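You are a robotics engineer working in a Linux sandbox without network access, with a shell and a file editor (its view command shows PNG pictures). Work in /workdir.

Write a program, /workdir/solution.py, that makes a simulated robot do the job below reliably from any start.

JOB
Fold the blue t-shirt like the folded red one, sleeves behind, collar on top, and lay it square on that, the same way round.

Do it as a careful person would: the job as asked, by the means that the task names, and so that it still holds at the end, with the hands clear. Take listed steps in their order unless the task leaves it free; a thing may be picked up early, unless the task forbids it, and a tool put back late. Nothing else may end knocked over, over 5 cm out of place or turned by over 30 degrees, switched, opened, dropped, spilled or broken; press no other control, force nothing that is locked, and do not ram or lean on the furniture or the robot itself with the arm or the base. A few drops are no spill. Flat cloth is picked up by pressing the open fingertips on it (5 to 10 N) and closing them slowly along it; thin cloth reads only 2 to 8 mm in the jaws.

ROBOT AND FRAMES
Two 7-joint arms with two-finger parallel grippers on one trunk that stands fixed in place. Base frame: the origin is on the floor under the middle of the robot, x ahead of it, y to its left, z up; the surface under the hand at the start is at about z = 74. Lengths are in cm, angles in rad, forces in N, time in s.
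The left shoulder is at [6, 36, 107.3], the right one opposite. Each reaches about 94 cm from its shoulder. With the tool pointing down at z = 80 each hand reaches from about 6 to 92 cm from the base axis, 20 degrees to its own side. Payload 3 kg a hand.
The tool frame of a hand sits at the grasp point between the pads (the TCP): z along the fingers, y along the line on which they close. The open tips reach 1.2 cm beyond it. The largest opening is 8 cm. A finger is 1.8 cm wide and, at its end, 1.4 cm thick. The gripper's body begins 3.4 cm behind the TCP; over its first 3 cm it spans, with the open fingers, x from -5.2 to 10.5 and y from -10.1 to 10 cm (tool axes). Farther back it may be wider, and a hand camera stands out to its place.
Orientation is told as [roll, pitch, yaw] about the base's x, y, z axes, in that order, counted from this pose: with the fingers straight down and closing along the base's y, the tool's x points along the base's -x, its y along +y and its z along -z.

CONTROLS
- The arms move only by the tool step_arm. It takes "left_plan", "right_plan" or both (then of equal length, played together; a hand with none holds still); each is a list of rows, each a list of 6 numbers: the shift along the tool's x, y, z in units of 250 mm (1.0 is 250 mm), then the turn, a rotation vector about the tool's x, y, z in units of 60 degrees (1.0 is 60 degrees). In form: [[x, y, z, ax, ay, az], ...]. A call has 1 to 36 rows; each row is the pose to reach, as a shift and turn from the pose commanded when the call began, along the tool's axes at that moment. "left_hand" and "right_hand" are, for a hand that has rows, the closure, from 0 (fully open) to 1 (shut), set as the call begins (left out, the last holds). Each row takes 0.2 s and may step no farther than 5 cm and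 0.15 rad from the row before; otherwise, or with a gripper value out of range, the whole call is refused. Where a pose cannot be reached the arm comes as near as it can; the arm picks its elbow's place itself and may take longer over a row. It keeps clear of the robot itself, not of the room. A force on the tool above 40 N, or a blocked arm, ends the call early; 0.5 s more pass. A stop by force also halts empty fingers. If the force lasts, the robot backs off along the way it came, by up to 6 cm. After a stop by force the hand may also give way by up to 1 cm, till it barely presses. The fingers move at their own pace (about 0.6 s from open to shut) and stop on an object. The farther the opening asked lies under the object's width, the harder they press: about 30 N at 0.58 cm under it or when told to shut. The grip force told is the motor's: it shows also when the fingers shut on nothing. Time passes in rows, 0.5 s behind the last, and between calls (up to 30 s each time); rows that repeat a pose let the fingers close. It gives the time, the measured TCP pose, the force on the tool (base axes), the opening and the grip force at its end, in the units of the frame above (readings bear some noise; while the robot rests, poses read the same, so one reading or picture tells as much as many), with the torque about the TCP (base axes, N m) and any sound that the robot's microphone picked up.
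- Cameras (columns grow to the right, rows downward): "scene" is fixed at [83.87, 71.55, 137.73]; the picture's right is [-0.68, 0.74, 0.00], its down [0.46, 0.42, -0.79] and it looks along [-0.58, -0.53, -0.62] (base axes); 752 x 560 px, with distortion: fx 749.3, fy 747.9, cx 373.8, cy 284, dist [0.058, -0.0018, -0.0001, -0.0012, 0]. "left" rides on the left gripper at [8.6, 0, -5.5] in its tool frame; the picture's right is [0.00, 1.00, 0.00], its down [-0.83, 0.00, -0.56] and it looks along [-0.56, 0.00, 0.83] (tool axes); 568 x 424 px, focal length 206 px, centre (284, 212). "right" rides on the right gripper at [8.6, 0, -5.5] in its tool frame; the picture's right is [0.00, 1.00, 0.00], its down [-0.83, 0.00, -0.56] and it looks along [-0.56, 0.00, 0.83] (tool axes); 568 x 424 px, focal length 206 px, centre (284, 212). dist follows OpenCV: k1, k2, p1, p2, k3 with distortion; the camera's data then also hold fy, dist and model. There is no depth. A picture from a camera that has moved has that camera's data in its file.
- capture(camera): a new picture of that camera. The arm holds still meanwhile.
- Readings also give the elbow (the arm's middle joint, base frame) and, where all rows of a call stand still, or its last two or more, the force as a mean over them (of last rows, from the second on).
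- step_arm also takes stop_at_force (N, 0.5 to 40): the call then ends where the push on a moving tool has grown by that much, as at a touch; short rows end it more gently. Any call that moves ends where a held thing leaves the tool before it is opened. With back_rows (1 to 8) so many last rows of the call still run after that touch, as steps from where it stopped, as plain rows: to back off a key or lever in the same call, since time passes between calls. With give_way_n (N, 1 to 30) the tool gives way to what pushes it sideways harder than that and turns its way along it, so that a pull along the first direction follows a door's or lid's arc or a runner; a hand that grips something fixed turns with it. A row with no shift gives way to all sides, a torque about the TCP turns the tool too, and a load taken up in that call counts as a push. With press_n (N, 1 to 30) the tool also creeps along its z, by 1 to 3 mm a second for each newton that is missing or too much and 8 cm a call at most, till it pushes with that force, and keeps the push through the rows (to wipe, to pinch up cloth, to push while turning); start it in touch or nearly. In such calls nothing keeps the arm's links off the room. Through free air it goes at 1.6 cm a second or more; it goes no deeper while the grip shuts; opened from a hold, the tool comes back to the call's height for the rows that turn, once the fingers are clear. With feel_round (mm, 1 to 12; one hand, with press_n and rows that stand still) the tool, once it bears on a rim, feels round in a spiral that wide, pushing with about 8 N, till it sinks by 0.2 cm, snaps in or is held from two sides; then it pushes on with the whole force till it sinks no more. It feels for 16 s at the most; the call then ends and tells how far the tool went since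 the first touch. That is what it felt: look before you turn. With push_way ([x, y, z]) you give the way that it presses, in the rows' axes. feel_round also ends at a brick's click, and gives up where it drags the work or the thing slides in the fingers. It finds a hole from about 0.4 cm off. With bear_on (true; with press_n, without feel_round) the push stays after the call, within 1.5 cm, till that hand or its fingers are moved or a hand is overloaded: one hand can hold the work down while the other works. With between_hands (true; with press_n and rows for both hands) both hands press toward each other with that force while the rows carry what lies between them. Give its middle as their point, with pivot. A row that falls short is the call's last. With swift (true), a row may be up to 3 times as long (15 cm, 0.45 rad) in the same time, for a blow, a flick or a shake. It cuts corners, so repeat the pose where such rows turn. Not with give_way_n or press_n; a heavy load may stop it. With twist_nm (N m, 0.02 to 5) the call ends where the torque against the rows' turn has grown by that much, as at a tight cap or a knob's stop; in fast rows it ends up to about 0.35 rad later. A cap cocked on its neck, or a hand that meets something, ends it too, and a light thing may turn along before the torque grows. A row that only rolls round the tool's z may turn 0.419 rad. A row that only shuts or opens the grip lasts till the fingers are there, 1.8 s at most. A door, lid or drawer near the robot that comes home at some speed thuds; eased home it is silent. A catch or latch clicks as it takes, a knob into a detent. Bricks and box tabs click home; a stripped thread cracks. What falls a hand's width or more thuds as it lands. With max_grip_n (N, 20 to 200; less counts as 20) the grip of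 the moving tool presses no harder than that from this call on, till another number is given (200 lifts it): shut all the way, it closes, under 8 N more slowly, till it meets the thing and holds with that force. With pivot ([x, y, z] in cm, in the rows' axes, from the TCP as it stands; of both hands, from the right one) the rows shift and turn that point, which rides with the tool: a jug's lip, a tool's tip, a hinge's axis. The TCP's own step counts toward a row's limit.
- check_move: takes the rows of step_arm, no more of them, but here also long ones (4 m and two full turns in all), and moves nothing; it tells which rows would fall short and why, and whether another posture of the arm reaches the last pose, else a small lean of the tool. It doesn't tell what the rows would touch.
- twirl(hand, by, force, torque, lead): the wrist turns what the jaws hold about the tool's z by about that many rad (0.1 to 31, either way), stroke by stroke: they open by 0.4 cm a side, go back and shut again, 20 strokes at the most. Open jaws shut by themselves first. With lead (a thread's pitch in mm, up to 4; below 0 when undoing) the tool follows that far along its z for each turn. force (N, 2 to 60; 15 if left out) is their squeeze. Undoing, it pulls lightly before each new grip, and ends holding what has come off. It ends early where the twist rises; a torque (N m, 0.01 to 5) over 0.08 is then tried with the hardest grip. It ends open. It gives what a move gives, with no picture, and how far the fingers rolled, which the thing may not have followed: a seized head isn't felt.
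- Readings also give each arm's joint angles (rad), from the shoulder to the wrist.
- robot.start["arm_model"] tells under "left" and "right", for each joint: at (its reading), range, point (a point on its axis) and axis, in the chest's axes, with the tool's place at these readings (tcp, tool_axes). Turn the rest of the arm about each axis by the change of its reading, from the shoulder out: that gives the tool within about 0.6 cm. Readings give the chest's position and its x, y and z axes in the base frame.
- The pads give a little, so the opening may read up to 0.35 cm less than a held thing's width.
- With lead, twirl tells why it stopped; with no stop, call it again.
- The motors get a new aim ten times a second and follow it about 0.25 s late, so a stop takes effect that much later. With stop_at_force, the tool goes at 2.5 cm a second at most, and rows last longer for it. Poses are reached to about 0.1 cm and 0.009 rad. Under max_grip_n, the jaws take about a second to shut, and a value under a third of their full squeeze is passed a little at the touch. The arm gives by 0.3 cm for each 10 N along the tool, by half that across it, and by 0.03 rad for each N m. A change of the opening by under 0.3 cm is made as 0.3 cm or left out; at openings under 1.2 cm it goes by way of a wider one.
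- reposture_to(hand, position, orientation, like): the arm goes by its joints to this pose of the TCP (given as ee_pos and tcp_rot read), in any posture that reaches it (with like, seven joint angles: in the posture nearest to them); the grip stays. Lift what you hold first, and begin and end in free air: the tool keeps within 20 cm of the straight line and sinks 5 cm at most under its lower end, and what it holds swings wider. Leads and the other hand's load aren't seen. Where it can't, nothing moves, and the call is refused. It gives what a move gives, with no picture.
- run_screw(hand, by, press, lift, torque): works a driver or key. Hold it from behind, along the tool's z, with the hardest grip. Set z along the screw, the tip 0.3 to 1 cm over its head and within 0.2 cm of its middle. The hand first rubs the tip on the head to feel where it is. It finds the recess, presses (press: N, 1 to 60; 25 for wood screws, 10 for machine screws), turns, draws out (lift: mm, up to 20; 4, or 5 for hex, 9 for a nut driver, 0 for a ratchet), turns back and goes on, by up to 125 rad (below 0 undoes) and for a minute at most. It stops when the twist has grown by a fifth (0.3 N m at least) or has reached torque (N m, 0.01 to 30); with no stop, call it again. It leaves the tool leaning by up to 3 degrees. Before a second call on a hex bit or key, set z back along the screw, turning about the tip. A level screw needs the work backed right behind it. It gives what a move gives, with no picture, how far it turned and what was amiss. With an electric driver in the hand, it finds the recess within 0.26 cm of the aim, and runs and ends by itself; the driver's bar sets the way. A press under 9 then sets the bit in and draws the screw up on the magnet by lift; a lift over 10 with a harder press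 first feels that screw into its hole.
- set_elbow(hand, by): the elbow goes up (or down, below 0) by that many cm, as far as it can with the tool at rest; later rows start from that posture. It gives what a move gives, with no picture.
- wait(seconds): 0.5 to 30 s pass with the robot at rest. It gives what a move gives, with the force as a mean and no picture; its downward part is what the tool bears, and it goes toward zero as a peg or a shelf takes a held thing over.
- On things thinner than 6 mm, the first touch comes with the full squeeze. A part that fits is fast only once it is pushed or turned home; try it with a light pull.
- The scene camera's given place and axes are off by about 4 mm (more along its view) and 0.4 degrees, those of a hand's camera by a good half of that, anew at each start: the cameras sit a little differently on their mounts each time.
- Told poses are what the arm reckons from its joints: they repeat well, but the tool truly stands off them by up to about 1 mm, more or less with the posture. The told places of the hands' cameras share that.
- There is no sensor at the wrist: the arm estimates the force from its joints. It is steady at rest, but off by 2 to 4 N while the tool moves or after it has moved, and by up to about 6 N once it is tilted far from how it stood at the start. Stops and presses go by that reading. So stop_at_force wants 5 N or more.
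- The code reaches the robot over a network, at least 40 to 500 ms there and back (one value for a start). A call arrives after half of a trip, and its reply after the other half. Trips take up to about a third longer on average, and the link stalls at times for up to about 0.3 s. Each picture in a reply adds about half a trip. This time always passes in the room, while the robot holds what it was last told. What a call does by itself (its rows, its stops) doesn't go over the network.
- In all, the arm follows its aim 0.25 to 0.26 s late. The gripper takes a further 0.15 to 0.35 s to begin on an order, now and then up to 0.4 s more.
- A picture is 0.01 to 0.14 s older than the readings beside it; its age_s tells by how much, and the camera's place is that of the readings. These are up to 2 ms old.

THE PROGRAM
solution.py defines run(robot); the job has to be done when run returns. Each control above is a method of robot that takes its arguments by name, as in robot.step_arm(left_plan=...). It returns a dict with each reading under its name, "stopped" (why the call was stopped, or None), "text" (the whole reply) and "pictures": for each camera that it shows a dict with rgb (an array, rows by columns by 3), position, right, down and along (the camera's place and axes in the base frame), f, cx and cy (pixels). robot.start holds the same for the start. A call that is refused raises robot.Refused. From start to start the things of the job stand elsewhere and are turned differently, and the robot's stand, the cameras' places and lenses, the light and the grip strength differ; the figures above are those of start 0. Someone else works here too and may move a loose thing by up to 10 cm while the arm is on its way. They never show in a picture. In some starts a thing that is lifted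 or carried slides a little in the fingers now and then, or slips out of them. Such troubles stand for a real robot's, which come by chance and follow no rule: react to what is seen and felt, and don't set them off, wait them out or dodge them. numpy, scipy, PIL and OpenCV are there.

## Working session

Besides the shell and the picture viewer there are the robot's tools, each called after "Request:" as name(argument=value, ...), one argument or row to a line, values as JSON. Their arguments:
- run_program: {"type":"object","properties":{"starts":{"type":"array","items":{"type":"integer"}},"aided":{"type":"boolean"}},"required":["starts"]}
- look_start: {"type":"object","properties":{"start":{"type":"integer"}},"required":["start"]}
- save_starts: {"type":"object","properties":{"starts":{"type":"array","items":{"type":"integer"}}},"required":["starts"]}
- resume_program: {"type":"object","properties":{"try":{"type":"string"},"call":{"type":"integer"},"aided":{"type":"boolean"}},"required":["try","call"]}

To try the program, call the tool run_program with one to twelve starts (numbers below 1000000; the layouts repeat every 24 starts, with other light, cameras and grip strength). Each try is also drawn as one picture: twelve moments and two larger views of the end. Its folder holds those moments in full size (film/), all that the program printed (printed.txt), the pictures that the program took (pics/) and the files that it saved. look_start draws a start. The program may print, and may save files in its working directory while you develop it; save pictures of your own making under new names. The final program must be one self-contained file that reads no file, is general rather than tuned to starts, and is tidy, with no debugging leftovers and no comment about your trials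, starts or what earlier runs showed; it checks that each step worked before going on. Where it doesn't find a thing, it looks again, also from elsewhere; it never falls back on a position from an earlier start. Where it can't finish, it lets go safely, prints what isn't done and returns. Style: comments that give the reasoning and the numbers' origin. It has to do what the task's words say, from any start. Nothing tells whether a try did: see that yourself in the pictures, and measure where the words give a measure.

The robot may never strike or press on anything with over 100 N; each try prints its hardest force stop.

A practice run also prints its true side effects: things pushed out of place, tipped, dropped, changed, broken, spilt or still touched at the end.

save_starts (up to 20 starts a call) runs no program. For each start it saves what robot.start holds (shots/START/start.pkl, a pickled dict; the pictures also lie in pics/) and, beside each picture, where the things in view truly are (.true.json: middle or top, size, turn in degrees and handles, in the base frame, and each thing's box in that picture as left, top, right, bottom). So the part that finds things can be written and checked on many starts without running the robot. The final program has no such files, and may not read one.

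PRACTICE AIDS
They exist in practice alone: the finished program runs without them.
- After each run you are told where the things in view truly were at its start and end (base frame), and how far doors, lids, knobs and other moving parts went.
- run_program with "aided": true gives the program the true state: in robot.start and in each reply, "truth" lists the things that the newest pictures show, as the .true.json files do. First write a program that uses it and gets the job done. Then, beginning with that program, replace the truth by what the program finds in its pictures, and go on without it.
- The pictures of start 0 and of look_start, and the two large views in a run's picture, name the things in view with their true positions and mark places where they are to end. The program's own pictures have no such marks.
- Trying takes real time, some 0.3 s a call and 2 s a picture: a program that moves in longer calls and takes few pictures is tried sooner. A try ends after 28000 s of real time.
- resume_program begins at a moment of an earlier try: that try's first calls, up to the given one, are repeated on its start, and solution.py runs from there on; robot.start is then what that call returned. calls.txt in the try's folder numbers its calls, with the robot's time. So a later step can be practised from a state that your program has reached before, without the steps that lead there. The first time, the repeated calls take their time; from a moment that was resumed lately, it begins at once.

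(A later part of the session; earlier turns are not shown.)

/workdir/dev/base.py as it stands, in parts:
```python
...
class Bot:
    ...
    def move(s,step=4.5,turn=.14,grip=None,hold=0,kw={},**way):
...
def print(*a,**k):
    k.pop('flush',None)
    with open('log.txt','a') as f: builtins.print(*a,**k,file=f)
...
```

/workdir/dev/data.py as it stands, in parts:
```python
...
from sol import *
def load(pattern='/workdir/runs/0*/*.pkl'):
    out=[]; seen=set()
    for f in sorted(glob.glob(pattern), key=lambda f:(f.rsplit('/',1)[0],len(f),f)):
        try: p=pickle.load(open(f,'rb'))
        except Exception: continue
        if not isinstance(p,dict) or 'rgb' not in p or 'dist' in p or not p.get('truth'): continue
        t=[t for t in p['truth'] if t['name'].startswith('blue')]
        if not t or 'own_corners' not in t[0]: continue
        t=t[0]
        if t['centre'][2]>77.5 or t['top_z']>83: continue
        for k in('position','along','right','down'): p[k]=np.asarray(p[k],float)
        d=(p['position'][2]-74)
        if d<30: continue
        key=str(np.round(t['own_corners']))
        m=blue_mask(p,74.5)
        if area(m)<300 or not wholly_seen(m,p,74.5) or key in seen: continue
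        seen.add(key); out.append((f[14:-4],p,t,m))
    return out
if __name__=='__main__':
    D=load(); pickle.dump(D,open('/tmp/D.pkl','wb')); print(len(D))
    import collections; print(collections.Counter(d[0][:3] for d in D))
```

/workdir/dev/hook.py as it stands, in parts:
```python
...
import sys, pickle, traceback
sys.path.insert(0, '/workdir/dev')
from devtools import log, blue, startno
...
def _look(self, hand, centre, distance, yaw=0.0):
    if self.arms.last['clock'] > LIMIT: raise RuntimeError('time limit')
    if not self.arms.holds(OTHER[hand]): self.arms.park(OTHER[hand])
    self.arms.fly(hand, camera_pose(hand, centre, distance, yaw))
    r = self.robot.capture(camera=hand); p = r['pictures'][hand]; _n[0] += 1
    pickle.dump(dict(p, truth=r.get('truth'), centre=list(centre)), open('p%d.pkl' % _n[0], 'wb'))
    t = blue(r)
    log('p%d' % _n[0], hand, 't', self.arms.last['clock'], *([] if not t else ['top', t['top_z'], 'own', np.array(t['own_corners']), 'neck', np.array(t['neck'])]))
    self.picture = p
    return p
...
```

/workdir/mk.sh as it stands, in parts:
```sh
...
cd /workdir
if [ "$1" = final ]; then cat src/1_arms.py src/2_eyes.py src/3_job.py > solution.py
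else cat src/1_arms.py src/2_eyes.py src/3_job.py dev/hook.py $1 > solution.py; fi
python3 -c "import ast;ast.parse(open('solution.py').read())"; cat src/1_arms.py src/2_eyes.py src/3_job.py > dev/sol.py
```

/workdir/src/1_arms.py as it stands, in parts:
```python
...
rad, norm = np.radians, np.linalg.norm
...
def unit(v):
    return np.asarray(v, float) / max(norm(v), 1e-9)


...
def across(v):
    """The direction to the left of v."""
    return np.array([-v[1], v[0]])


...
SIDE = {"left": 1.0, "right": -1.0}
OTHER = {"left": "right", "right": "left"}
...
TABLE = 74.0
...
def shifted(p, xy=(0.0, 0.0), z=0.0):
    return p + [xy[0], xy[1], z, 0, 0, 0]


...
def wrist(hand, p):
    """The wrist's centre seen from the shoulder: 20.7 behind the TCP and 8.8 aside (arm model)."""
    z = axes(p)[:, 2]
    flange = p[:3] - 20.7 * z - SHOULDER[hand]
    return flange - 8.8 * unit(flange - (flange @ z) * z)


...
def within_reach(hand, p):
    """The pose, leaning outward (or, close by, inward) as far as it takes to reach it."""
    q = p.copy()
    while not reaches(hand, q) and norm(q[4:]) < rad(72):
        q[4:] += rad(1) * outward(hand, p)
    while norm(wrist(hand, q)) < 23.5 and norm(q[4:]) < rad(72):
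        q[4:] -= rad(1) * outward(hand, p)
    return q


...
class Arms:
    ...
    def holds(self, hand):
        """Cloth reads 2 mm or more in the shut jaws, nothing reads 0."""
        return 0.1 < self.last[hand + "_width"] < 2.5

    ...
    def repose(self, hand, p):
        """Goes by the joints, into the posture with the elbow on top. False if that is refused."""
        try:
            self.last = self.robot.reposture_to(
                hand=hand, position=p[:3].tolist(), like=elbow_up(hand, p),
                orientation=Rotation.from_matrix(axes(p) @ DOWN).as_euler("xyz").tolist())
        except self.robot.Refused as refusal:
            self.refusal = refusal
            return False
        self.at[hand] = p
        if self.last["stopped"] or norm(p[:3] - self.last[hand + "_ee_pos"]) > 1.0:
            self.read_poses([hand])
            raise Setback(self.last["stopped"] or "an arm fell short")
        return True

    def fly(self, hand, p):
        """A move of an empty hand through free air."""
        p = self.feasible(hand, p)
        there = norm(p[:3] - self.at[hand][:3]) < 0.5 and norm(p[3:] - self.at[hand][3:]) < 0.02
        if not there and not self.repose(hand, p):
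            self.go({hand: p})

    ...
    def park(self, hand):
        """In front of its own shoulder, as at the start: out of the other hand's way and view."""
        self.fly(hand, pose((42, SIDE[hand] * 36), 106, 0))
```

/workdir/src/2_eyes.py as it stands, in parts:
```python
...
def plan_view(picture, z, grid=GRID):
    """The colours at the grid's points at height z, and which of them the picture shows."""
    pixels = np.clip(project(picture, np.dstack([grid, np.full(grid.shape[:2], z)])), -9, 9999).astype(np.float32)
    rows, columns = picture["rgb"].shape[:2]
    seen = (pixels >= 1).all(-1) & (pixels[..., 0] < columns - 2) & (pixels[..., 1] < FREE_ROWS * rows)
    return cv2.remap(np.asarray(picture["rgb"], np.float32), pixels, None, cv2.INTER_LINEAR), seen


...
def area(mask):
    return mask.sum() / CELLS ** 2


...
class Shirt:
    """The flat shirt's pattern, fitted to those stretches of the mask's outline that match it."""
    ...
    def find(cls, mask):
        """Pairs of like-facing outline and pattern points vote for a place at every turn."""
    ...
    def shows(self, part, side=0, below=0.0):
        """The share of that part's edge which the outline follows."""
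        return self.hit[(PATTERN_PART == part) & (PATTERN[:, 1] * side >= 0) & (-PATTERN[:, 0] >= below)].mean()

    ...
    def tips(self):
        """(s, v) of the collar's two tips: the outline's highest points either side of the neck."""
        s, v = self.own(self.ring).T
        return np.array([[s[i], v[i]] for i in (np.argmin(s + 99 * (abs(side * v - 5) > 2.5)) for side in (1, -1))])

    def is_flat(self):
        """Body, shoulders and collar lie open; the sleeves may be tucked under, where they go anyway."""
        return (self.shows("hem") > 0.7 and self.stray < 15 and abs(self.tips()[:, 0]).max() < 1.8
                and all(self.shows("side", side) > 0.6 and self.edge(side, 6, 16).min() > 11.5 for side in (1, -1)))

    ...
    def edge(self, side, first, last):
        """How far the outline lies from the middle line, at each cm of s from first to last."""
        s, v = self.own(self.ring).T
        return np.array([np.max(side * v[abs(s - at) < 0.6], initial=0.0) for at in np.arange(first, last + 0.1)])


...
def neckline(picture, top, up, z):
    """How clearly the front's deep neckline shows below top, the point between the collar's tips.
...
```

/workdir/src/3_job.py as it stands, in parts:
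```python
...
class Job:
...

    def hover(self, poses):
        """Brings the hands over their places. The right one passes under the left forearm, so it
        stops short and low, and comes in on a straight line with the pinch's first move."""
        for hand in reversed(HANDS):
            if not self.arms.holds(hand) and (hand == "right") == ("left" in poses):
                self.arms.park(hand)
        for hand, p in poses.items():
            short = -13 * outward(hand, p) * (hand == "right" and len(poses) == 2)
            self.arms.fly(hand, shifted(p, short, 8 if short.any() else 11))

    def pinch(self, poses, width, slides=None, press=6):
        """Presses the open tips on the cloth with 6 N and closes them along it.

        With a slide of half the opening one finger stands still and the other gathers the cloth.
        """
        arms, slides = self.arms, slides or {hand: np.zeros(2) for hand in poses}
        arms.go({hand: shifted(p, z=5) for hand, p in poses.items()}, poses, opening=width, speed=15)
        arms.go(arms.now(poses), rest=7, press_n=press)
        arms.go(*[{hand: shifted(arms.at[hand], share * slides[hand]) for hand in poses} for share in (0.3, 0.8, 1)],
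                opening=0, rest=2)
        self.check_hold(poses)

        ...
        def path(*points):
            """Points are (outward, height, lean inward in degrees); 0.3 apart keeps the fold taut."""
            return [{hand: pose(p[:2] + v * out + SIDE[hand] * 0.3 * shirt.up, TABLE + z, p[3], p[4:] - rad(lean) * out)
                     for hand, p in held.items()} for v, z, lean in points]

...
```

```bash
cd /workdir; cat > dev/ed.py <<'E'
def sub(s,a,b):
    assert s.count(a)==1,(a,s.count(a)); return s.replace(a,b)
def between(s,a,b,new):
    i=s.index(a); j=s.index(b,i); return s[:i]+new+s[j:]
class F:
    def __init__(s,n): s.n={1:'src/1_arms.py',2:'src/2_eyes.py',3:'src/3_job.py',4:'dev/hook.py'}[n]; s.s=open('/workdir/'+s.n).read()
    def sub(s,a,b): s.s=sub(s.s,a,b); return s
    def between(s,a,b,new): s.s=between(s.s,a,b,new); return s
    def save(s): open('/workdir/'+s.n,'w').write(s.s)
E
python3 - <<'E'
import sys; sys.path.insert(0,'/workdir/dev')
from ed import *
F(1).sub('''    while norm(wrist(hand, q)) < 23.5 and''','''    # The elbow's limit is at 23.5. Under 31 a raised arm swings its elbow aside, the left one into the wall.
    nearest = np.interp(p[2], [TABLE + 3, TABLE + 10], [23.5, 31 if hand == "left" else 23.5])
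    while norm(wrist(hand, q)) < nearest and''').save()
F(3).between('    def hover(self','    def pinch(self','''    def hover(self, poses):
        """Brings the hands over their places. The nearer of two passes under the other's forearm,
        so it stops short and low, and comes in on a straight line with the pinch's first move."""
        first, *others = sorted(poses, key=lambda hand: -poses[hand][0])
        if not self.arms.holds(OTHER[first]):
            self.arms.park(OTHER[first])
        self.arms.fly(first, shifted(poses[first], z=11))
        for hand in others:
            self.arms.fly(hand, shifted(poses[hand], (0, np.clip(SIDE[hand] * 30 - poses[hand][1], -13, 13)), 8))

''').save()
E
./mk.sh; cat > /tmp/t.py <<'E'
import sys,glob; sys.path.insert(0,'/workdir/dev')
from data import *
D=pickle.load(open('/tmp/D.pkl','rb')); n=0
for name,p,t,m in D:
    o=np.array(t['own_corners'])[:,:2]; nk=np.array(t['neck'][:2]); d=norm(o[:2].mean(0)-nk); w=norm(o[0]-o[1])
    if d>38 and area(m)>1150:
        s=Shirt.find(m); n+=1
        if not s.is_flat(): print(name,'d %.1f w %.1f'%(d,w),'hem %.2f stray %.0f'%(s.shows('hem'),s.stray),s.tips()[:,0].round(1),[(round(float(s.shows('side',k)),2),round(float(s.edge(k,6,16).min()),1)) for k in(1,-1)])
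print(n)
out=[]
for f in sorted(glob.glob('/workdir/runs/0*/*.pkl')):
    try: p=pickle.load(open(f,'rb')); t=[t for t in p['truth'] if t['name'].startswith('blue')][0]; o=np.array(t['own_corners'])[:,:2]
    except Exception: continue
    if 'dist' in p or not 18<p['position'][2]-74<31: continue
    nk=np.array(t['neck'][:2]); up=unit(nk-o[:2].mean(0))
    if norm(o[:2].mean(0)-nk)<38 or norm(o[0]-o[1])<25: continue
    top=nk+1.3*up; front=(o[0]-o[1])@across(up)>0
    if not plan_view(p,74.8,(top-np.array([[[0],[14]]])*up))[1].all(): continue
    print(f[14:],'front' if front else 'BACK','%.3f plain %.3f'%(neckline(p,top,up,74.8),neckline(p,top-5*up,up,74.8)))
E
python3 /tmp/t.py
```

```text
010_start1/b1l d 41.6 w 19.6 hem 0.81 stray 0 [ 0.2 -0.1] [(0.0, 17.9), (1.0, 18.0)]
010_start10/b1l d 41.3 w 18.5 hem 0.81 stray 0 [0.  0.3] [(0.0, 16.0), (0.92, 18.5)]
010_start11/b1l d 41.1 w 19.3 hem 0.81 stray 0 [0.3 0.2] [(0.0, 17.2), (1.0, 17.7)]
010_start16/b1l d 41.7 w 21.0 hem 0.74 stray 0 [-0.3  0.3] [(0.0, 15.8), (0.96, 18.0)]
010_start2/b1l d 41.6 w 19.2 hem 0.77 stray 0 [0.5 0.4] [(0.0, 15.4), (1.0, 17.9)]
010_start3/b1l d 41.6 w 18.3 hem 0.77 stray 1 [ 0.1 -0.1] [(0.0, 15.1), (0.88, 19.3)]
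010_start4/b1l d 41.4 w 21.6 hem 0.48 stray 1 [-0.1  0.5] [(0.0, 17.8), (0.96, 18.0)]
010_start5/b1l d 41.3 w 18.9 hem 0.77 stray 3 [ 0.1 -0. ] [(0.0, 17.5), (1.0, 17.9)]
010_start6/b1l d 41.9 w 18.7 hem 0.81 stray 4 [-0.3 -0.3] [(0.0, 14.5), (1.0, 19.1)]
010_start7/b1l d 41.3 w 18.5 hem 0.77 stray 4 [-0.1 -0.4] [(0.0, 16.1), (1.0, 18.6)]
010_start8/b1l d 41.6 w 18.8 hem 0.81 stray 0 [0.1 0.1] [(0.0, 16.3), (1.0, 18.3)]
010_start9/b1l d 41.6 w 19.3 hem 0.74 stray 0 [0.4 0.2] [(0.0, 16.8), (1.0, 18.3)]
011_start5/b1l d 41.4 w 19.4 hem 0.77 stray 0 [0.3 0.1] [(0.0, 17.6), (1.0, 18.2)]
012_start6/b1l d 39.3 w 27.6 hem 0.77 stray 1 [0.4 0.1] [(0.0, 16.3), (1.0, 19.1)]
024_start5/b1l d 41.9 w 20.4 hem 0.81 stray 0 [ 0.  -0.1] [(0.0, 16.8), (1.0, 18.2)]
041_start0/p18 d 39.0 w 26.3 hem 0.90 stray 0 [1.6 2. ] [(1.0, 17.1), (0.88, 16.9)]
041_start0/p19 d 39.4 w 26.6 hem 0.94 stray 1 [1.3 1.9] [(0.96, 16.9), (0.84, 16.9)]
041_start20/p17 d 39.8 w 29.6 hem 0.97 stray 0 [2.4 2. ] [(1.0, 10.0), (0.96, 12.0)]
041_start21/p12 d 40.6 w 27.9 hem 0.97 stray 0 [1.7 0.9] [(0.0, 12.1), (1.0, 17.4)]
041_start7/p12 d 41.3 w 27.7 hem 0.94 stray 1 [0.8 0.4] [(1.0, 18.6), (0.48, 11.6)]
43
040_start5/p4.pkl front 0.082 plain 0.027
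041_start0/p21.pkl BACK 0.019 plain 0.017
041_start12/p8.pkl front 0.071 plain 0.029
041_start19/p12.pkl front 0.081 plain 0.029
041_start2/p10.pkl front 0.056 plain 0.016
041_start2/p25.pkl front 0.058 plain 0.023
041_start23/p14.pkl front 0.082 plain 0.023
041_start23/p8.pkl front 0.084 plain 0.028
041_start7/p15.pkl front 0.096 plain 0.023
```

```bash
cd /workdir && wc -l src/*.py && cat src/1_arms.py
```

```text
  257 src/1_arms.py
  299 src/2_eyes.py
  465 src/3_job.py
 1021 total
"""Fold the blue t-shirt like the red one and lay it square on the pile.

1. Spread: lift the heap by the lobe that sticks out, take the end that hangs lowest with the
   other hand, and lay the shirt out between both hands until it lies flat and face up.
2. Fold: pinch it along each side, lift till side and sleeve hang, and lay it down on them.
3. Stack: pinch the strip across its middle, so that the lower half hangs behind the upper one,
   and lay both on the pile with the collar on top.

The shirt is looked at after every step, and a step that went wrong is done again.
Lengths are in cm and in the base frame, angles in rad unless they go through rad().
"""
from contextlib import suppress

import cv2
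import numpy as np
from scipy.spatial.transform import Rotation

rad, norm = np.radians, np.linalg.norm

# ---------------------------------------------------------------------------- plane geometry


def unit(v):
    return np.asarray(v, float) / max(norm(v), 1e-9)


def heading(v):
    return float(np.arctan2(v[1], v[0]))


def way(angle):
    return np.array([np.cos(angle), np.sin(angle)])


def across(v):
    """The direction to the left of v."""
    return np.array([-v[1], v[0]])


def wrap(angle, near=0.0, period=2 * np.pi):
    return (angle - near + period / 2) % period - period / 2 + near


def turned(points, angle):
    c, s = np.cos(angle), np.sin(angle)
    return np.asarray(points) @ np.array([[c, s], [-s, c]])


# -------------------------------------------------------------------------------------- arms

HANDS = ("left", "right")
SIDE = {"left": 1.0, "right": -1.0}
OTHER = {"left": "right", "right": "left"}
# From the robot's data: shoulders, table height, tool axes at zero angles, the hand camera's
# place, and the corners of the gripper's body (wide along y, the camera's housing along x).
SHOULDER = {"left": np.array([6.0, 36.0, 107.3]), "right": np.array([6.0, -36.0, 107.3])}
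TABLE = 74.0
DOWN = np.diag([-1.0, 1.0, -1.0])
CAMERA = np.array([8.6, 0.0, -5.5])
BODY = np.array([[x, side * y, -3.4] for side in (1, -1)
                 for x, y in ((3, 10.1), (-3, 10.1), (3, 6), (-3, 6), (10.5, 2), (-5.2, 3))])


class Setback(Exception):
    """A step did not work; the hands let go and the shirt is looked at anew."""


def pose(xy, z, yaw, lean=(0.0, 0.0)):
    """A hand's pose. lean is the way that the fingertips swing out, as long as their angle."""
    return np.array([xy[0], xy[1], z, yaw, lean[0], lean[1]], float)


def shifted(p, xy=(0.0, 0.0), z=0.0):
    return p + [xy[0], xy[1], z, 0, 0, 0]


def axes(p):
    """The tool's axes as columns."""
    return (Rotation.from_rotvec([p[5], -p[4], 0]) * Rotation.from_rotvec([0, 0, p[3]])).as_matrix() @ DOWN


def outward(hand, xy):
    return unit(np.asarray(xy[:2]) - SHOULDER[hand][:2])


def wrist(hand, p):
    """The wrist's centre seen from the shoulder: 20.7 behind the TCP and 8.8 aside (arm model)."""
    z = axes(p)[:, 2]
    flange = p[:3] - 20.7 * z - SHOULDER[hand]
    return flange - 8.8 * unit(flange - (flange @ z) * z)


def reaches(hand, p, margin=0.0):
    """The elbow's range lets the wrist come 71 from the shoulder; a little is kept in hand."""
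    return norm(wrist(hand, p)) < 70.3 - margin


def within_reach(hand, p):
    """The pose, leaning outward (or, close by, inward) as far as it takes to reach it."""
    q = p.copy()
    while not reaches(hand, q) and norm(q[4:]) < rad(72):
        q[4:] += rad(1) * outward(hand, p)
    # The elbow's limit is at 23.5. Under 31 a raised arm swings its elbow aside, the left one into the wall.
    nearest = np.interp(p[2], [TABLE + 3, TABLE + 10], [23.5, 31 if hand == "left" else 23.5])
    while norm(wrist(hand, q)) < nearest and norm(q[4:]) < rad(72):
        q[4:] -= rad(1) * outward(hand, p)
    return q


def free_yaw(hand, xy, yaw):
    """The nearest yaw that the last joint allows: 164 degrees either way from 45 degrees inward."""
    middle = heading(outward(hand, xy)) - SIDE[hand] * rad(45)
    return float(np.clip(yaw, middle - rad(150), middle + rad(150)))


def elbow_up(hand, p):
    """Joint angles near the posture with the elbow on top, which stays clear of the table."""
    w = wrist(hand, p)
    upper, fore, span = 32.66, 39.28, np.clip(norm(w), 22.0, 71.0)  # link lengths, arm model
    # 0.467 and 0.255 are the angles by which the elbow's offsets skew the two links.
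    bend = np.pi + 0.467 - np.arccos((upper ** 2 + fore ** 2 - span ** 2) / (2 * upper * fore))
    dip = np.arccos(w[2] / norm(w)) - np.arccos((upper ** 2 + span ** 2 - fore ** 2) / (2 * upper * span)) - 0.255
    swing = heading(w)
    return [float(q) for q in (-SIDE[hand] * swing, dip, 0.0, bend, 0.0,
                               np.pi - dip - bend - p[4:] @ way(swing), SIDE[hand] * (p[3] - swing))]


def camera_pose(hand, centre, distance, yaw):
    """The pose from which the hand's camera sees centre in the part that the fingers leave free.

    That part lies about 18 degrees ahead of the fingers' direction. Leaning back by as much
    looks straight down; the hand leans forward only as far as reach demands.
    """
    for lean in range(-18, 50, 2):
        p, slant = pose(centre, TABLE, yaw, rad(lean) * way(yaw)), rad(lean + 18)
        eye = np.r_[np.asarray(centre) - distance * np.sin(slant) * way(yaw), TABLE + distance * np.cos(slant)]
        p[:3] = eye - axes(p) @ CAMERA
        if reaches(hand, p, 1.3):
            break
    return p


class Arms:
    """Moves the hands by poses in the base frame and keeps their bodies off what lies below."""

    def __init__(self, robot):
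        self.robot, self.last = robot, robot.wait(seconds=0.5)
        self.ground = lambda points: np.full(len(points), TABLE)
        self.at = {hand: pose((0, 0), 0, 0) for hand in HANDS}
        self.read_poses(HANDS)

    def read_poses(self, hands):
        for hand in hands:
            turn = Rotation.from_euler("xyz", self.last[hand + "_tcp_rot"]).as_matrix()
            lean = np.arccos(np.clip(turn[2, 2], -1, 1)) * unit(-turn[:2, 2])
            upright = Rotation.from_rotvec([lean[1], -lean[0], 0]).as_matrix().T @ turn
            yaw = wrap(heading(upright[:, 0]), self.at[hand][3])
            self.at[hand] = np.array([*self.last[hand + "_ee_pos"], yaw, *lean])

    def holds(self, hand):
        """Cloth reads 2 mm or more in the shut jaws, nothing reads 0."""
        return 0.1 < self.last[hand + "_width"] < 2.5

    def headroom(self, p):
        body = p[:3] + BODY @ axes(p).T
        return (body[:, 2] - self.ground(body[:, :2])).min()

    def feasible(self, hand, p):
        p = within_reach(hand, p)
        return shifted(p, z=max(0.0, 0.6 - self.headroom(p)))

    def rows(self, ways, speed):
        """Cuts the hands' ways into equally many rows of 0.2 s, within the limits of a row."""
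        most_turn = 0.43 if speed > 24 else 0.14
        rows = {hand: [self.at[hand]] for hand in ways}
        for goals in zip(*ways.values()):
            legs = {hand: (rows[hand][-1], self.feasible(hand, goal)) for hand, goal in zip(ways, goals)}
            count = max(max(norm(b[:3] - a[:3]) / (0.2 * speed), 1.03 * norm(b[3:] - a[3:]) / most_turn)
                        for a, b in legs.values())
            count = max(1, int(np.ceil(count - 1e-6)))
            for n in range(count, count + 12):
                cut = {hand: [a] + [self.feasible(hand, a + (b - a) * i / n) for i in range(1, n + 1)]
                       for hand, (a, b) in legs.items()}
                if all(Rotation.from_matrix(axes(p).T @ axes(q)).magnitude() < most_turn + 0.005
                       and norm(q[:3] - p[:3]) < (14.9 if speed > 24 else 4.95)
                       for leg in cut.values() for p, q in zip(leg, leg[1:])):
                    break
            for hand in ways:
                rows[hand] += cut[hand][1:]
        return {hand: r[1:] for hand, r in rows.items()}

    def go(self, *stations, speed=22.0, opening=None, rest=0, **options):
        """Goes through the stations, each a dict of poses by hand. True if a touch ended it.

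        speed is in cm/s (above 24 the rows are swift); opening is set as the move begins.
        """
        hands = list(stations[0])
        rows = self.rows({hand: [station[hand] for station in stations] for hand in hands}, speed)
        rows = {hand: r + [r[-1]] * rest for hand, r in rows.items()}
        if speed > 24:
            options["swift"] = True
        if opening is not None:
            options.update({hand + "_hand": 1.0 - opening / 8.0 for hand in hands})
        for first in range(0, len(rows[hands[0]]), 36):
            plans = {}
            for hand in hands:
                back, origin = axes(self.at[hand]).T, self.at[hand][:3]
                plans[hand + "_plan"] = [
                    [*map(float, back @ (p[:3] - origin) / 25.0),
                     *map(float, Rotation.from_matrix(back @ axes(p)).as_rotvec() / rad(60))]
                    for p in rows[hand][first:first + 36]]
            try:
                self.last = self.robot.step_arm(**plans, **options)
            except self.robot.Refused as refusal:
                raise Setback(f"a move was refused: {refusal}")
            for hand in hands:
                self.at[hand] = rows[hand][first:first + 36][-1].copy()
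            miss = max(norm(self.at[hand][:3] - self.last[hand + "_ee_pos"]) for hand in hands)
            why, pressed = self.last["stopped"], "press_n" in options
            if why or pressed or miss > 1.0:
                self.read_poses(hands)
            if why and "as was asked" in why:
                return True
            if why or (miss > 2.0 and not pressed):
                raise Setback(why or "an arm fell short")
        return False

    def repose(self, hand, p):
        """Goes by the joints, into the posture with the elbow on top. False if that is refused."""
        try:
            self.last = self.robot.reposture_to(
                hand=hand, position=p[:3].tolist(), like=elbow_up(hand, p),
                orientation=Rotation.from_matrix(axes(p) @ DOWN).as_euler("xyz").tolist())
        except self.robot.Refused as refusal:
            self.refusal = refusal
            return False
        self.at[hand] = p
        if self.last["stopped"] or norm(p[:3] - self.last[hand + "_ee_pos"]) > 1.0:
            self.read_poses([hand])
            raise Setback(self.last["stopped"] or "an arm fell short")
        return True

    def fly(self, hand, p):
        """A move of an empty hand through free air."""
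        p = self.feasible(hand, p)
        there = norm(p[:3] - self.at[hand][:3]) < 0.5 and norm(p[3:] - self.at[hand][3:]) < 0.02
        if not there and not self.repose(hand, p):
            self.go({hand: p})

    def now(self, hands, xy=(0.0, 0.0), z=0.0):
        """A station: the hands' present poses, shifted."""
        return {hand: shifted(self.at[hand], xy, z) for hand in hands}

    def park(self, hand):
        """In front of its own shoulder, as at the start: out of the other hand's way and view."""
        self.fly(hand, pose((42, SIDE[hand] * 36), 106, 0))
```

```bash
cd /workdir && cat src/2_eyes.py
```

```text
# ------------------------------------------------------------------------------------ seeing

# Pictures are redrawn as a map of the table: 4 cells per cm, far side up, left side left.
CELLS = 4.0
MAP, X_FAR, Y_LEFT = (440, 720), 120.0, 100.0
FREE_ROWS = 0.62  # the fingers show in the rest of a hand's picture


def to_xy(cells):
    cells = np.asarray(cells, float)
    return np.stack([X_FAR - cells[..., 1] / CELLS, Y_LEFT - cells[..., 0] / CELLS], -1)


def to_cell(xy):
    xy = np.asarray(xy, float)
    return np.stack([Y_LEFT - xy[..., 1], X_FAR - xy[..., 0]], -1) * CELLS


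GRID = to_xy(np.stack(np.meshgrid(np.arange(MAP[1]), np.arange(MAP[0])), -1))


def project(picture, points):
    d = points - picture["position"]
    depth = np.maximum(d @ picture["along"], 1e-3)
    x, y = d @ picture["right"] / depth, d @ picture["down"] / depth
    if "dist" in picture:
        k1, k2, p1, p2, k3 = picture["dist"]
        r2 = np.minimum(x * x + y * y, 4.0)
        g = 1 + k1 * r2 + k2 * r2 ** 2 + k3 * r2 ** 3
        x, y = x * g + 2 * p1 * x * y + p2 * (r2 + 2 * x * x), y * g + p1 * (r2 + 2 * y * y) + 2 * p2 * x * y
    return np.stack([picture["f"] * x + picture["cx"], picture.get("fy", picture["f"]) * y + picture["cy"]], -1)


def plan_view(picture, z, grid=GRID):
    """The colours at the grid's points at height z, and which of them the picture shows."""
    pixels = np.clip(project(picture, np.dstack([grid, np.full(grid.shape[:2], z)])), -9, 9999).astype(np.float32)
    rows, columns = picture["rgb"].shape[:2]
    seen = (pixels >= 1).all(-1) & (pixels[..., 0] < columns - 2) & (pixels[..., 1] < FREE_ROWS * rows)
    return cv2.remap(np.asarray(picture["rgb"], np.float32), pixels, None, cv2.INTER_LINEAR), seen


def disc(radius):
    n = 2 * int(round(radius * CELLS)) + 1
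    return cv2.getStructuringElement(cv2.MORPH_ELLIPSE, (n, n))


def opened(mask, radius):
    return cv2.morphologyEx(mask.astype(np.uint8), cv2.MORPH_OPEN, disc(radius)) > 0


def grown(mask, radius):
    return cv2.dilate(mask.astype(np.uint8), disc(radius)) > 0


def area(mask):
    return mask.sum() / CELLS ** 2


def largest(mask):
    n, labels, stats, _ = cv2.connectedComponentsWithStats(mask.astype(np.uint8))
    return labels == 1 + np.argmax(stats[1:, 4]) if n > 1 else np.zeros(mask.shape, bool)


def blue_mask(picture, z):
    """Colours are told by ratios, which hold in shadow and under the cameras' colour casts."""
    rgb, seen = plan_view(picture, z)
    r, g, b = cv2.GaussianBlur(rgb, (0, 0), 0.8).transpose(2, 0, 1)
    return largest(opened(((b - r) / (b + r + 10) > 0.13) & (b > g) & seen, 0.3))


def red_mask(picture, z):
    rgb, seen = plan_view(picture, z)
    r, g, b = cv2.GaussianBlur(rgb, (0, 0), 0.8).transpose(2, 0, 1)
    return largest(opened((r > 1.75 * g + 5) & (r > 1.75 * b + 5) & seen, 0.5))


def wholly_seen(mask, picture, z):
    return mask.any() and plan_view(picture, z)[1][grown(mask, 0.5)].all()


def table_bounds(picture):
    """x of the near edge and y of the wall on the left: the longest steps in the plan view."""
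    rgb, seen = plan_view(picture, TABLE)
    xs, ys = GRID[:, 0, 0], GRID[0, :, 1]
    rgb = cv2.GaussianBlur(rgb, (0, 0), 1.0)
    light = np.where(seen, np.log(rgb.sum(2) + 10), np.nan)
    step = (light[:-4] - light[4:])[:, abs(ys - 15) < 20]  # the top is lighter than the floor
    edge = xs[2:-2][np.argmax(np.median(np.nan_to_num(step), 1) * (np.isfinite(step).mean(1) > 0.9))]
    band = (xs > edge + 8) & (xs < edge + 35)
    colour, seen = np.log(rgb[band] + 5), seen[band]
    step = norm(colour[:, :-6] - colour[:, 6:], axis=2) * (seen[:, :-6] & seen[:, 6:])
    return edge, ys[3:-3][np.argmax(np.percentile(step, 35, axis=0) * (ys[3:-3] > 45))]


def lobes(mask):
    """Where parts stick out of a heap, the boldest first: (root, direction outward) for each.

    A disc of 3.5 cm radius fits into the heap's bulk but not into a sleeve or a corner.
    """
    bulk, middle = opened(mask, 3.5), GRID[mask].mean(0)
    off = cv2.distanceTransform((~bulk).astype(np.uint8), cv2.DIST_L2, 5) / CELLS
    count, labels = cv2.connectedComponents((mask & (off > 0.3)).astype(np.uint8))
    found = []
    for label in range(1, count):
        part, root = GRID[labels == label], GRID[(labels == label) & (off < 0.75)]
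        if len(root):
            found.append((len(part) * norm(part.mean(0) - middle) ** 2, root.mean(0)))
    return [(root, unit(root - middle)) for _, root in sorted(found, key=lambda lobe: -lobe[0])]


def resample(corners, step):
    """Points at even steps round a polygon, and the edge that each lies on."""
    ring = np.vstack([corners, corners[:1]])
    run = np.r_[0, np.cumsum(norm(np.diff(ring, axis=0), axis=1))]
    at = np.arange(step / 2, run[-1], step)
    return np.stack([np.interp(at, run, ring[:, k]) for k in (0, 1)], -1), np.searchsorted(run, at) - 1


def normals(ring, span):
    t = np.roll(ring, -span, 0) - np.roll(ring, span, 0)
    turning = np.sign(cv2.contourArea(ring.astype(np.float32), True))
    return turning * np.stack([t[:, 1], -t[:, 0]], -1) / np.maximum(norm(t, axis=1), 1e-9)[:, None]


def outline(mask):
    rings, _ = cv2.findContours(mask.astype(np.uint8), cv2.RETR_EXTERNAL, cv2.CHAIN_APPROX_NONE)
    return resample(to_xy(max(rings, key=len)[:, 0]), 0.5)[0]


def find_hem(picture, mask, z):
    """The hem's corners and the way from it into the cloth, or None if it doesn't lie free.

    The hem is a straight stretch of the outline, about 30 long, that shows a dark seam 1 to 2
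    inside it or ends in two right angles. Either will do: a blurred picture hides the seam.
    """
    ring = outline(mask)
    count, facing = len(ring), normals(ring, 4)
    smooth = np.mean([np.roll(ring, k, 0) for k in range(-2, 3)], axis=0)
    light = np.log(plan_view(picture, z, smooth - np.arange(0.2, 2.7, 0.2)[:, None, None] * facing)[0].sum(2) + 10)
    light = np.mean([np.roll(light, k, 1) for k in range(-5, 6)], axis=0)
    seam = np.clip((np.minimum(light[:-6], light[6:]) - light[3:-3]).max(0) / 0.06, 0, 1)  # 6 % darker
    bend = -(np.roll(normals(ring, 3), 4, 0) * np.roll(normals(ring, 3), -4, 0)).sum(1)
    corners = np.nonzero((bend == np.max([np.roll(bend, k) for k in range(-5, 6)], axis=0)) & (bend > -0.65))[0]
    best, hem = 1.95, None  # a straight edge alone scores 1.2
    for i in corners:
        for j in corners:
            steps, length, along = (j - i) % count, norm(ring[j] - ring[i]), unit(ring[j] - ring[i])
            if 24 < length < 34 and 0.5 * steps < 1.35 * length:
                inner, beyond = np.arange(i + 4, i + steps - 3) % count, np.arange(6, 26)
                square = min((way_out * facing[(end + way_out * beyond) % count] @ along > 0.94).mean()
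                             for end, way_out in ((i, -1), (j, 1)))
                score = (1.2 * (abs(facing[inner] @ along) < 0.26).mean() + 1.2 * seam[inner].mean() + square
                         - 0.05 * abs(length - 29.5))
                if score > best:
                    best, hem = score, (ring[i], ring[j], -unit(facing[inner].mean(0)))
    return hem


# The flat shirt's left half, as measured in a plan view: the edge that begins at each corner,
# the corner's distance s down from the collar's tips and v from the middle line.
HALF = [("collar", 1.4, 0.0), ("collar", 0.0, 4.8), ("shoulder", 1.0, 6.0), ("shoulder", 4.3, 13.0),
        ("sleeve", 10.7, 23.8), ("sleeve", 18.4, 19.2), ("side", 17.5, 15.6), ("hem", 42.5, 15.5), ("hem", 42.5, 0.0)]
LENGTH, HALF_WIDTH = HALF[-2][1:]
CORNERS = np.array([(-s, v) for _, s, v in HALF] + [(-s, -v) for _, s, v in HALF[-2:0:-1]])
PATTERN, _edge = resample(CORNERS, 1.0)
PATTERN_PART = np.array([name for name, _, _ in HALF[:-1] + HALF[-2::-1]])[_edge]
PATTERN_NORMALS = normals(PATTERN, 1)


class Shirt:
    """The flat shirt's pattern, fitted to those stretches of the mask's outline that match it."""

    def __init__(self, mask, origin, angle):
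        self.mask, self.ring = mask, outline(mask)
        facing = normals(self.ring, 3)
        for gate in (3.0, 2.0, 1.5, 1.0, 1.0, 0.8, 0.8):
            p, n = origin + turned(PATTERN, angle), turned(PATTERN_NORMALS, angle)
            gap = norm(p[:, None] - self.ring, axis=2) + 9 * (n @ facing.T < 0.87)  # within 30 degrees
            self.hit = gap.min(1) < gate
            q, p, n = self.ring[gap.argmin(1)][self.hit], p[self.hit], n[self.hit]
            if len(p) < 8:
                break
            lever = p - p.mean(0)
            slopes = np.c_[n, (lever[:, 0] * n[:, 1] - lever[:, 1] * n[:, 0]) / 15]
            step = np.linalg.solve(slopes.T @ slopes + 0.3 * np.eye(3), slopes.T @ ((q - p) * n).sum(1))
            origin, angle = p.mean(0) + step[:2] + turned(origin - p.mean(0), step[2] / 15), angle + step[2] / 15
        self.place(origin, angle)
        body = np.zeros(MAP, np.uint8)
        cv2.fillPoly(body, [np.round(to_cell(origin + turned(CORNERS, angle))).astype(np.int32)], 1)
        self.stray = area(mask & ~grown(body, 1.0))

    @classmethod
    def find(cls, mask):
        """Pairs of like-facing outline and pattern points vote for a place at every turn."""
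        ring, guesses = outline(mask), []
        facing, middle = normals(ring, 3), PATTERN.mean(0)
        for angle in rad(np.arange(0, 360, 6)):
            i, j = np.nonzero(turned(PATTERN_NORMALS, angle) @ facing.T > 0.97)
            votes, xs, ys = np.histogram2d(*(ring[j] - turned(PATTERN[i] - middle, angle)).T,
                                           bins=[c + np.arange(-40, 41) for c in ring.mean(0)])
            votes = cv2.GaussianBlur(votes, (0, 0), 1.0)
            a, b = np.unravel_index(votes.argmax(), votes.shape)
            guesses.append((votes.max(), np.array([xs[a], ys[b]]) + 0.5 - turned(middle, angle), angle))
        fits = [cls(mask, origin, angle) for _, origin, angle in sorted(guesses, key=lambda g: -g[0])[:16]]
        return max(fits, key=lambda fit: fit.hit.sum() - 0.1 * fit.stray)

    def place(self, origin, angle):
        self.origin, self.angle, self.up, self.left = origin, wrap(angle), way(angle), across(way(angle))

    def centre_strip(self):
        """Once both sides are folded under, the middle line is taken from the two long edges."""
        for _ in range(2):
            slope, offset = np.polyfit(np.arange(8, 37), (self.edge(1, 8, 36) - self.edge(-1, 8, 36)) / 2, 1)
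            self.place(self.at(self.tips()[:, 0].mean(), offset), self.angle - np.arctan(slope))

    def at(self, s, v):
        return self.origin - s * self.up + v * self.left

    def own(self, xy):
        d = np.asarray(xy) - self.origin
        return np.stack([-d @ self.up, d @ self.left], -1)

    def shows(self, part, side=0, below=0.0):
        """The share of that part's edge which the outline follows."""
        return self.hit[(PATTERN_PART == part) & (PATTERN[:, 1] * side >= 0) & (-PATTERN[:, 0] >= below)].mean()

    def hem_corner(self, side):
        return self.extreme(self.at(LENGTH, side * HALF_WIDTH), side * self.left - self.up)

    def tips(self):
        """(s, v) of the collar's two tips: the outline's highest points either side of the neck."""
        s, v = self.own(self.ring).T
        return np.array([[s[i], v[i]] for i in (np.argmin(s + 99 * (abs(side * v - 5) > 2.5)) for side in (1, -1))])

    def is_flat(self):
        """Body, shoulders and collar lie open; the sleeves may be tucked under, where they go anyway."""
        return (self.shows("hem") > 0.7 and self.stray < 15 and abs(self.tips()[:, 0]).max() < 1.8
                and all(self.shows("side", side) > 0.6 and self.edge(side, 6, 16).min() > 11.5 for side in (1, -1)))

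    def extreme(self, near, direction, within=4.0):
        """The outline's point that lies farthest that way, of those around near."""
        distance = norm(self.ring - near, axis=1)
        points = self.ring[distance < max(within, distance.min() + 1)]
        return points[np.argmax(points @ direction)]

    def edge(self, side, first, last):
        """How far the outline lies from the middle line, at each cm of s from first to last."""
        s, v = self.own(self.ring).T
        return np.array([np.max(side * v[abs(s - at) < 0.6], initial=0.0) for at in np.arange(first, last + 0.1)])


FRONT = 0.055  # neckline() gives about 0.10 on the shirt's front and 0.035 at most on its back


def neckline(picture, top, up, z):
    """How clearly the front's deep neckline shows below top, the point between the collar's tips.

    Its seam is a dark arc of 5.9 radius that dips about 7 below the tips. The measure is the share
    by which the best such arc is darker than the cloth 0.6 to either side of it.
    """
    t, r = rad(np.arange(-70, 71, 5)), 5.9 + np.array([[-0.6], [0.0], [0.6]])
    arc = -(r * np.cos(t) - 5.9)[..., None] * up + ((r - 0.15) * np.sin(t))[..., None] * across(up)
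    best = 0.0
    for depth in np.arange(5.2, 8.5, 0.2):
        for aside in np.arange(-1.8, 1.9, 0.3):
            light = np.log(plan_view(picture, z, top - depth * up + aside * across(up) + arc)[0].sum(2) + 10)
            best = max(best, np.clip((light[0] + light[2]) / 2 - light[1], -0.15, 0.15).mean())
    return best


class Pile:
    """The red shirt: middle, direction of its collar, size, and the height of its top."""

    top = TABLE + 4.2  # two folded shirts

    def __init__(self, mask):
        points = GRID[mask]
        middle, (a, b), angle = cv2.minAreaRect(points.astype(np.float32))
        angle = rad(angle) + (np.pi / 2 if b > a else 0)
        along = (points - middle) @ way(angle)
        # The fold fills its end of the rectangle; collar and sloping shoulders leave gaps.
        if (along > along.max() - 1.3).sum() > (along < along.min() + 1.3).sum():
            angle += np.pi
        self.angle = wrap(angle)
        self.up, self.left = way(angle), across(way(angle))
        # The mask misses the shaded, rounded rim and the collar's thin tips.
        self.middle = np.array(middle) + 0.4 * self.up
        self.length, self.width = max(a, b) + 1.7, min(a, b) + 1.4

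    def distance(self, xy):
        """From the pile's rim, with 0.7 allowed for the shirt beneath, which lies a little askew."""
        d = abs(turned(np.asarray(xy) - self.middle, -self.angle)) - [self.length / 2 + 0.7, self.width / 2 + 0.7]
        return norm(np.maximum(d, 0), axis=-1)

    def corners(self):
        return self.middle + turned([(a * self.length / 2, b * self.width / 2) for a in (1, -1) for b in (1, -1)],
                                    self.angle)
```

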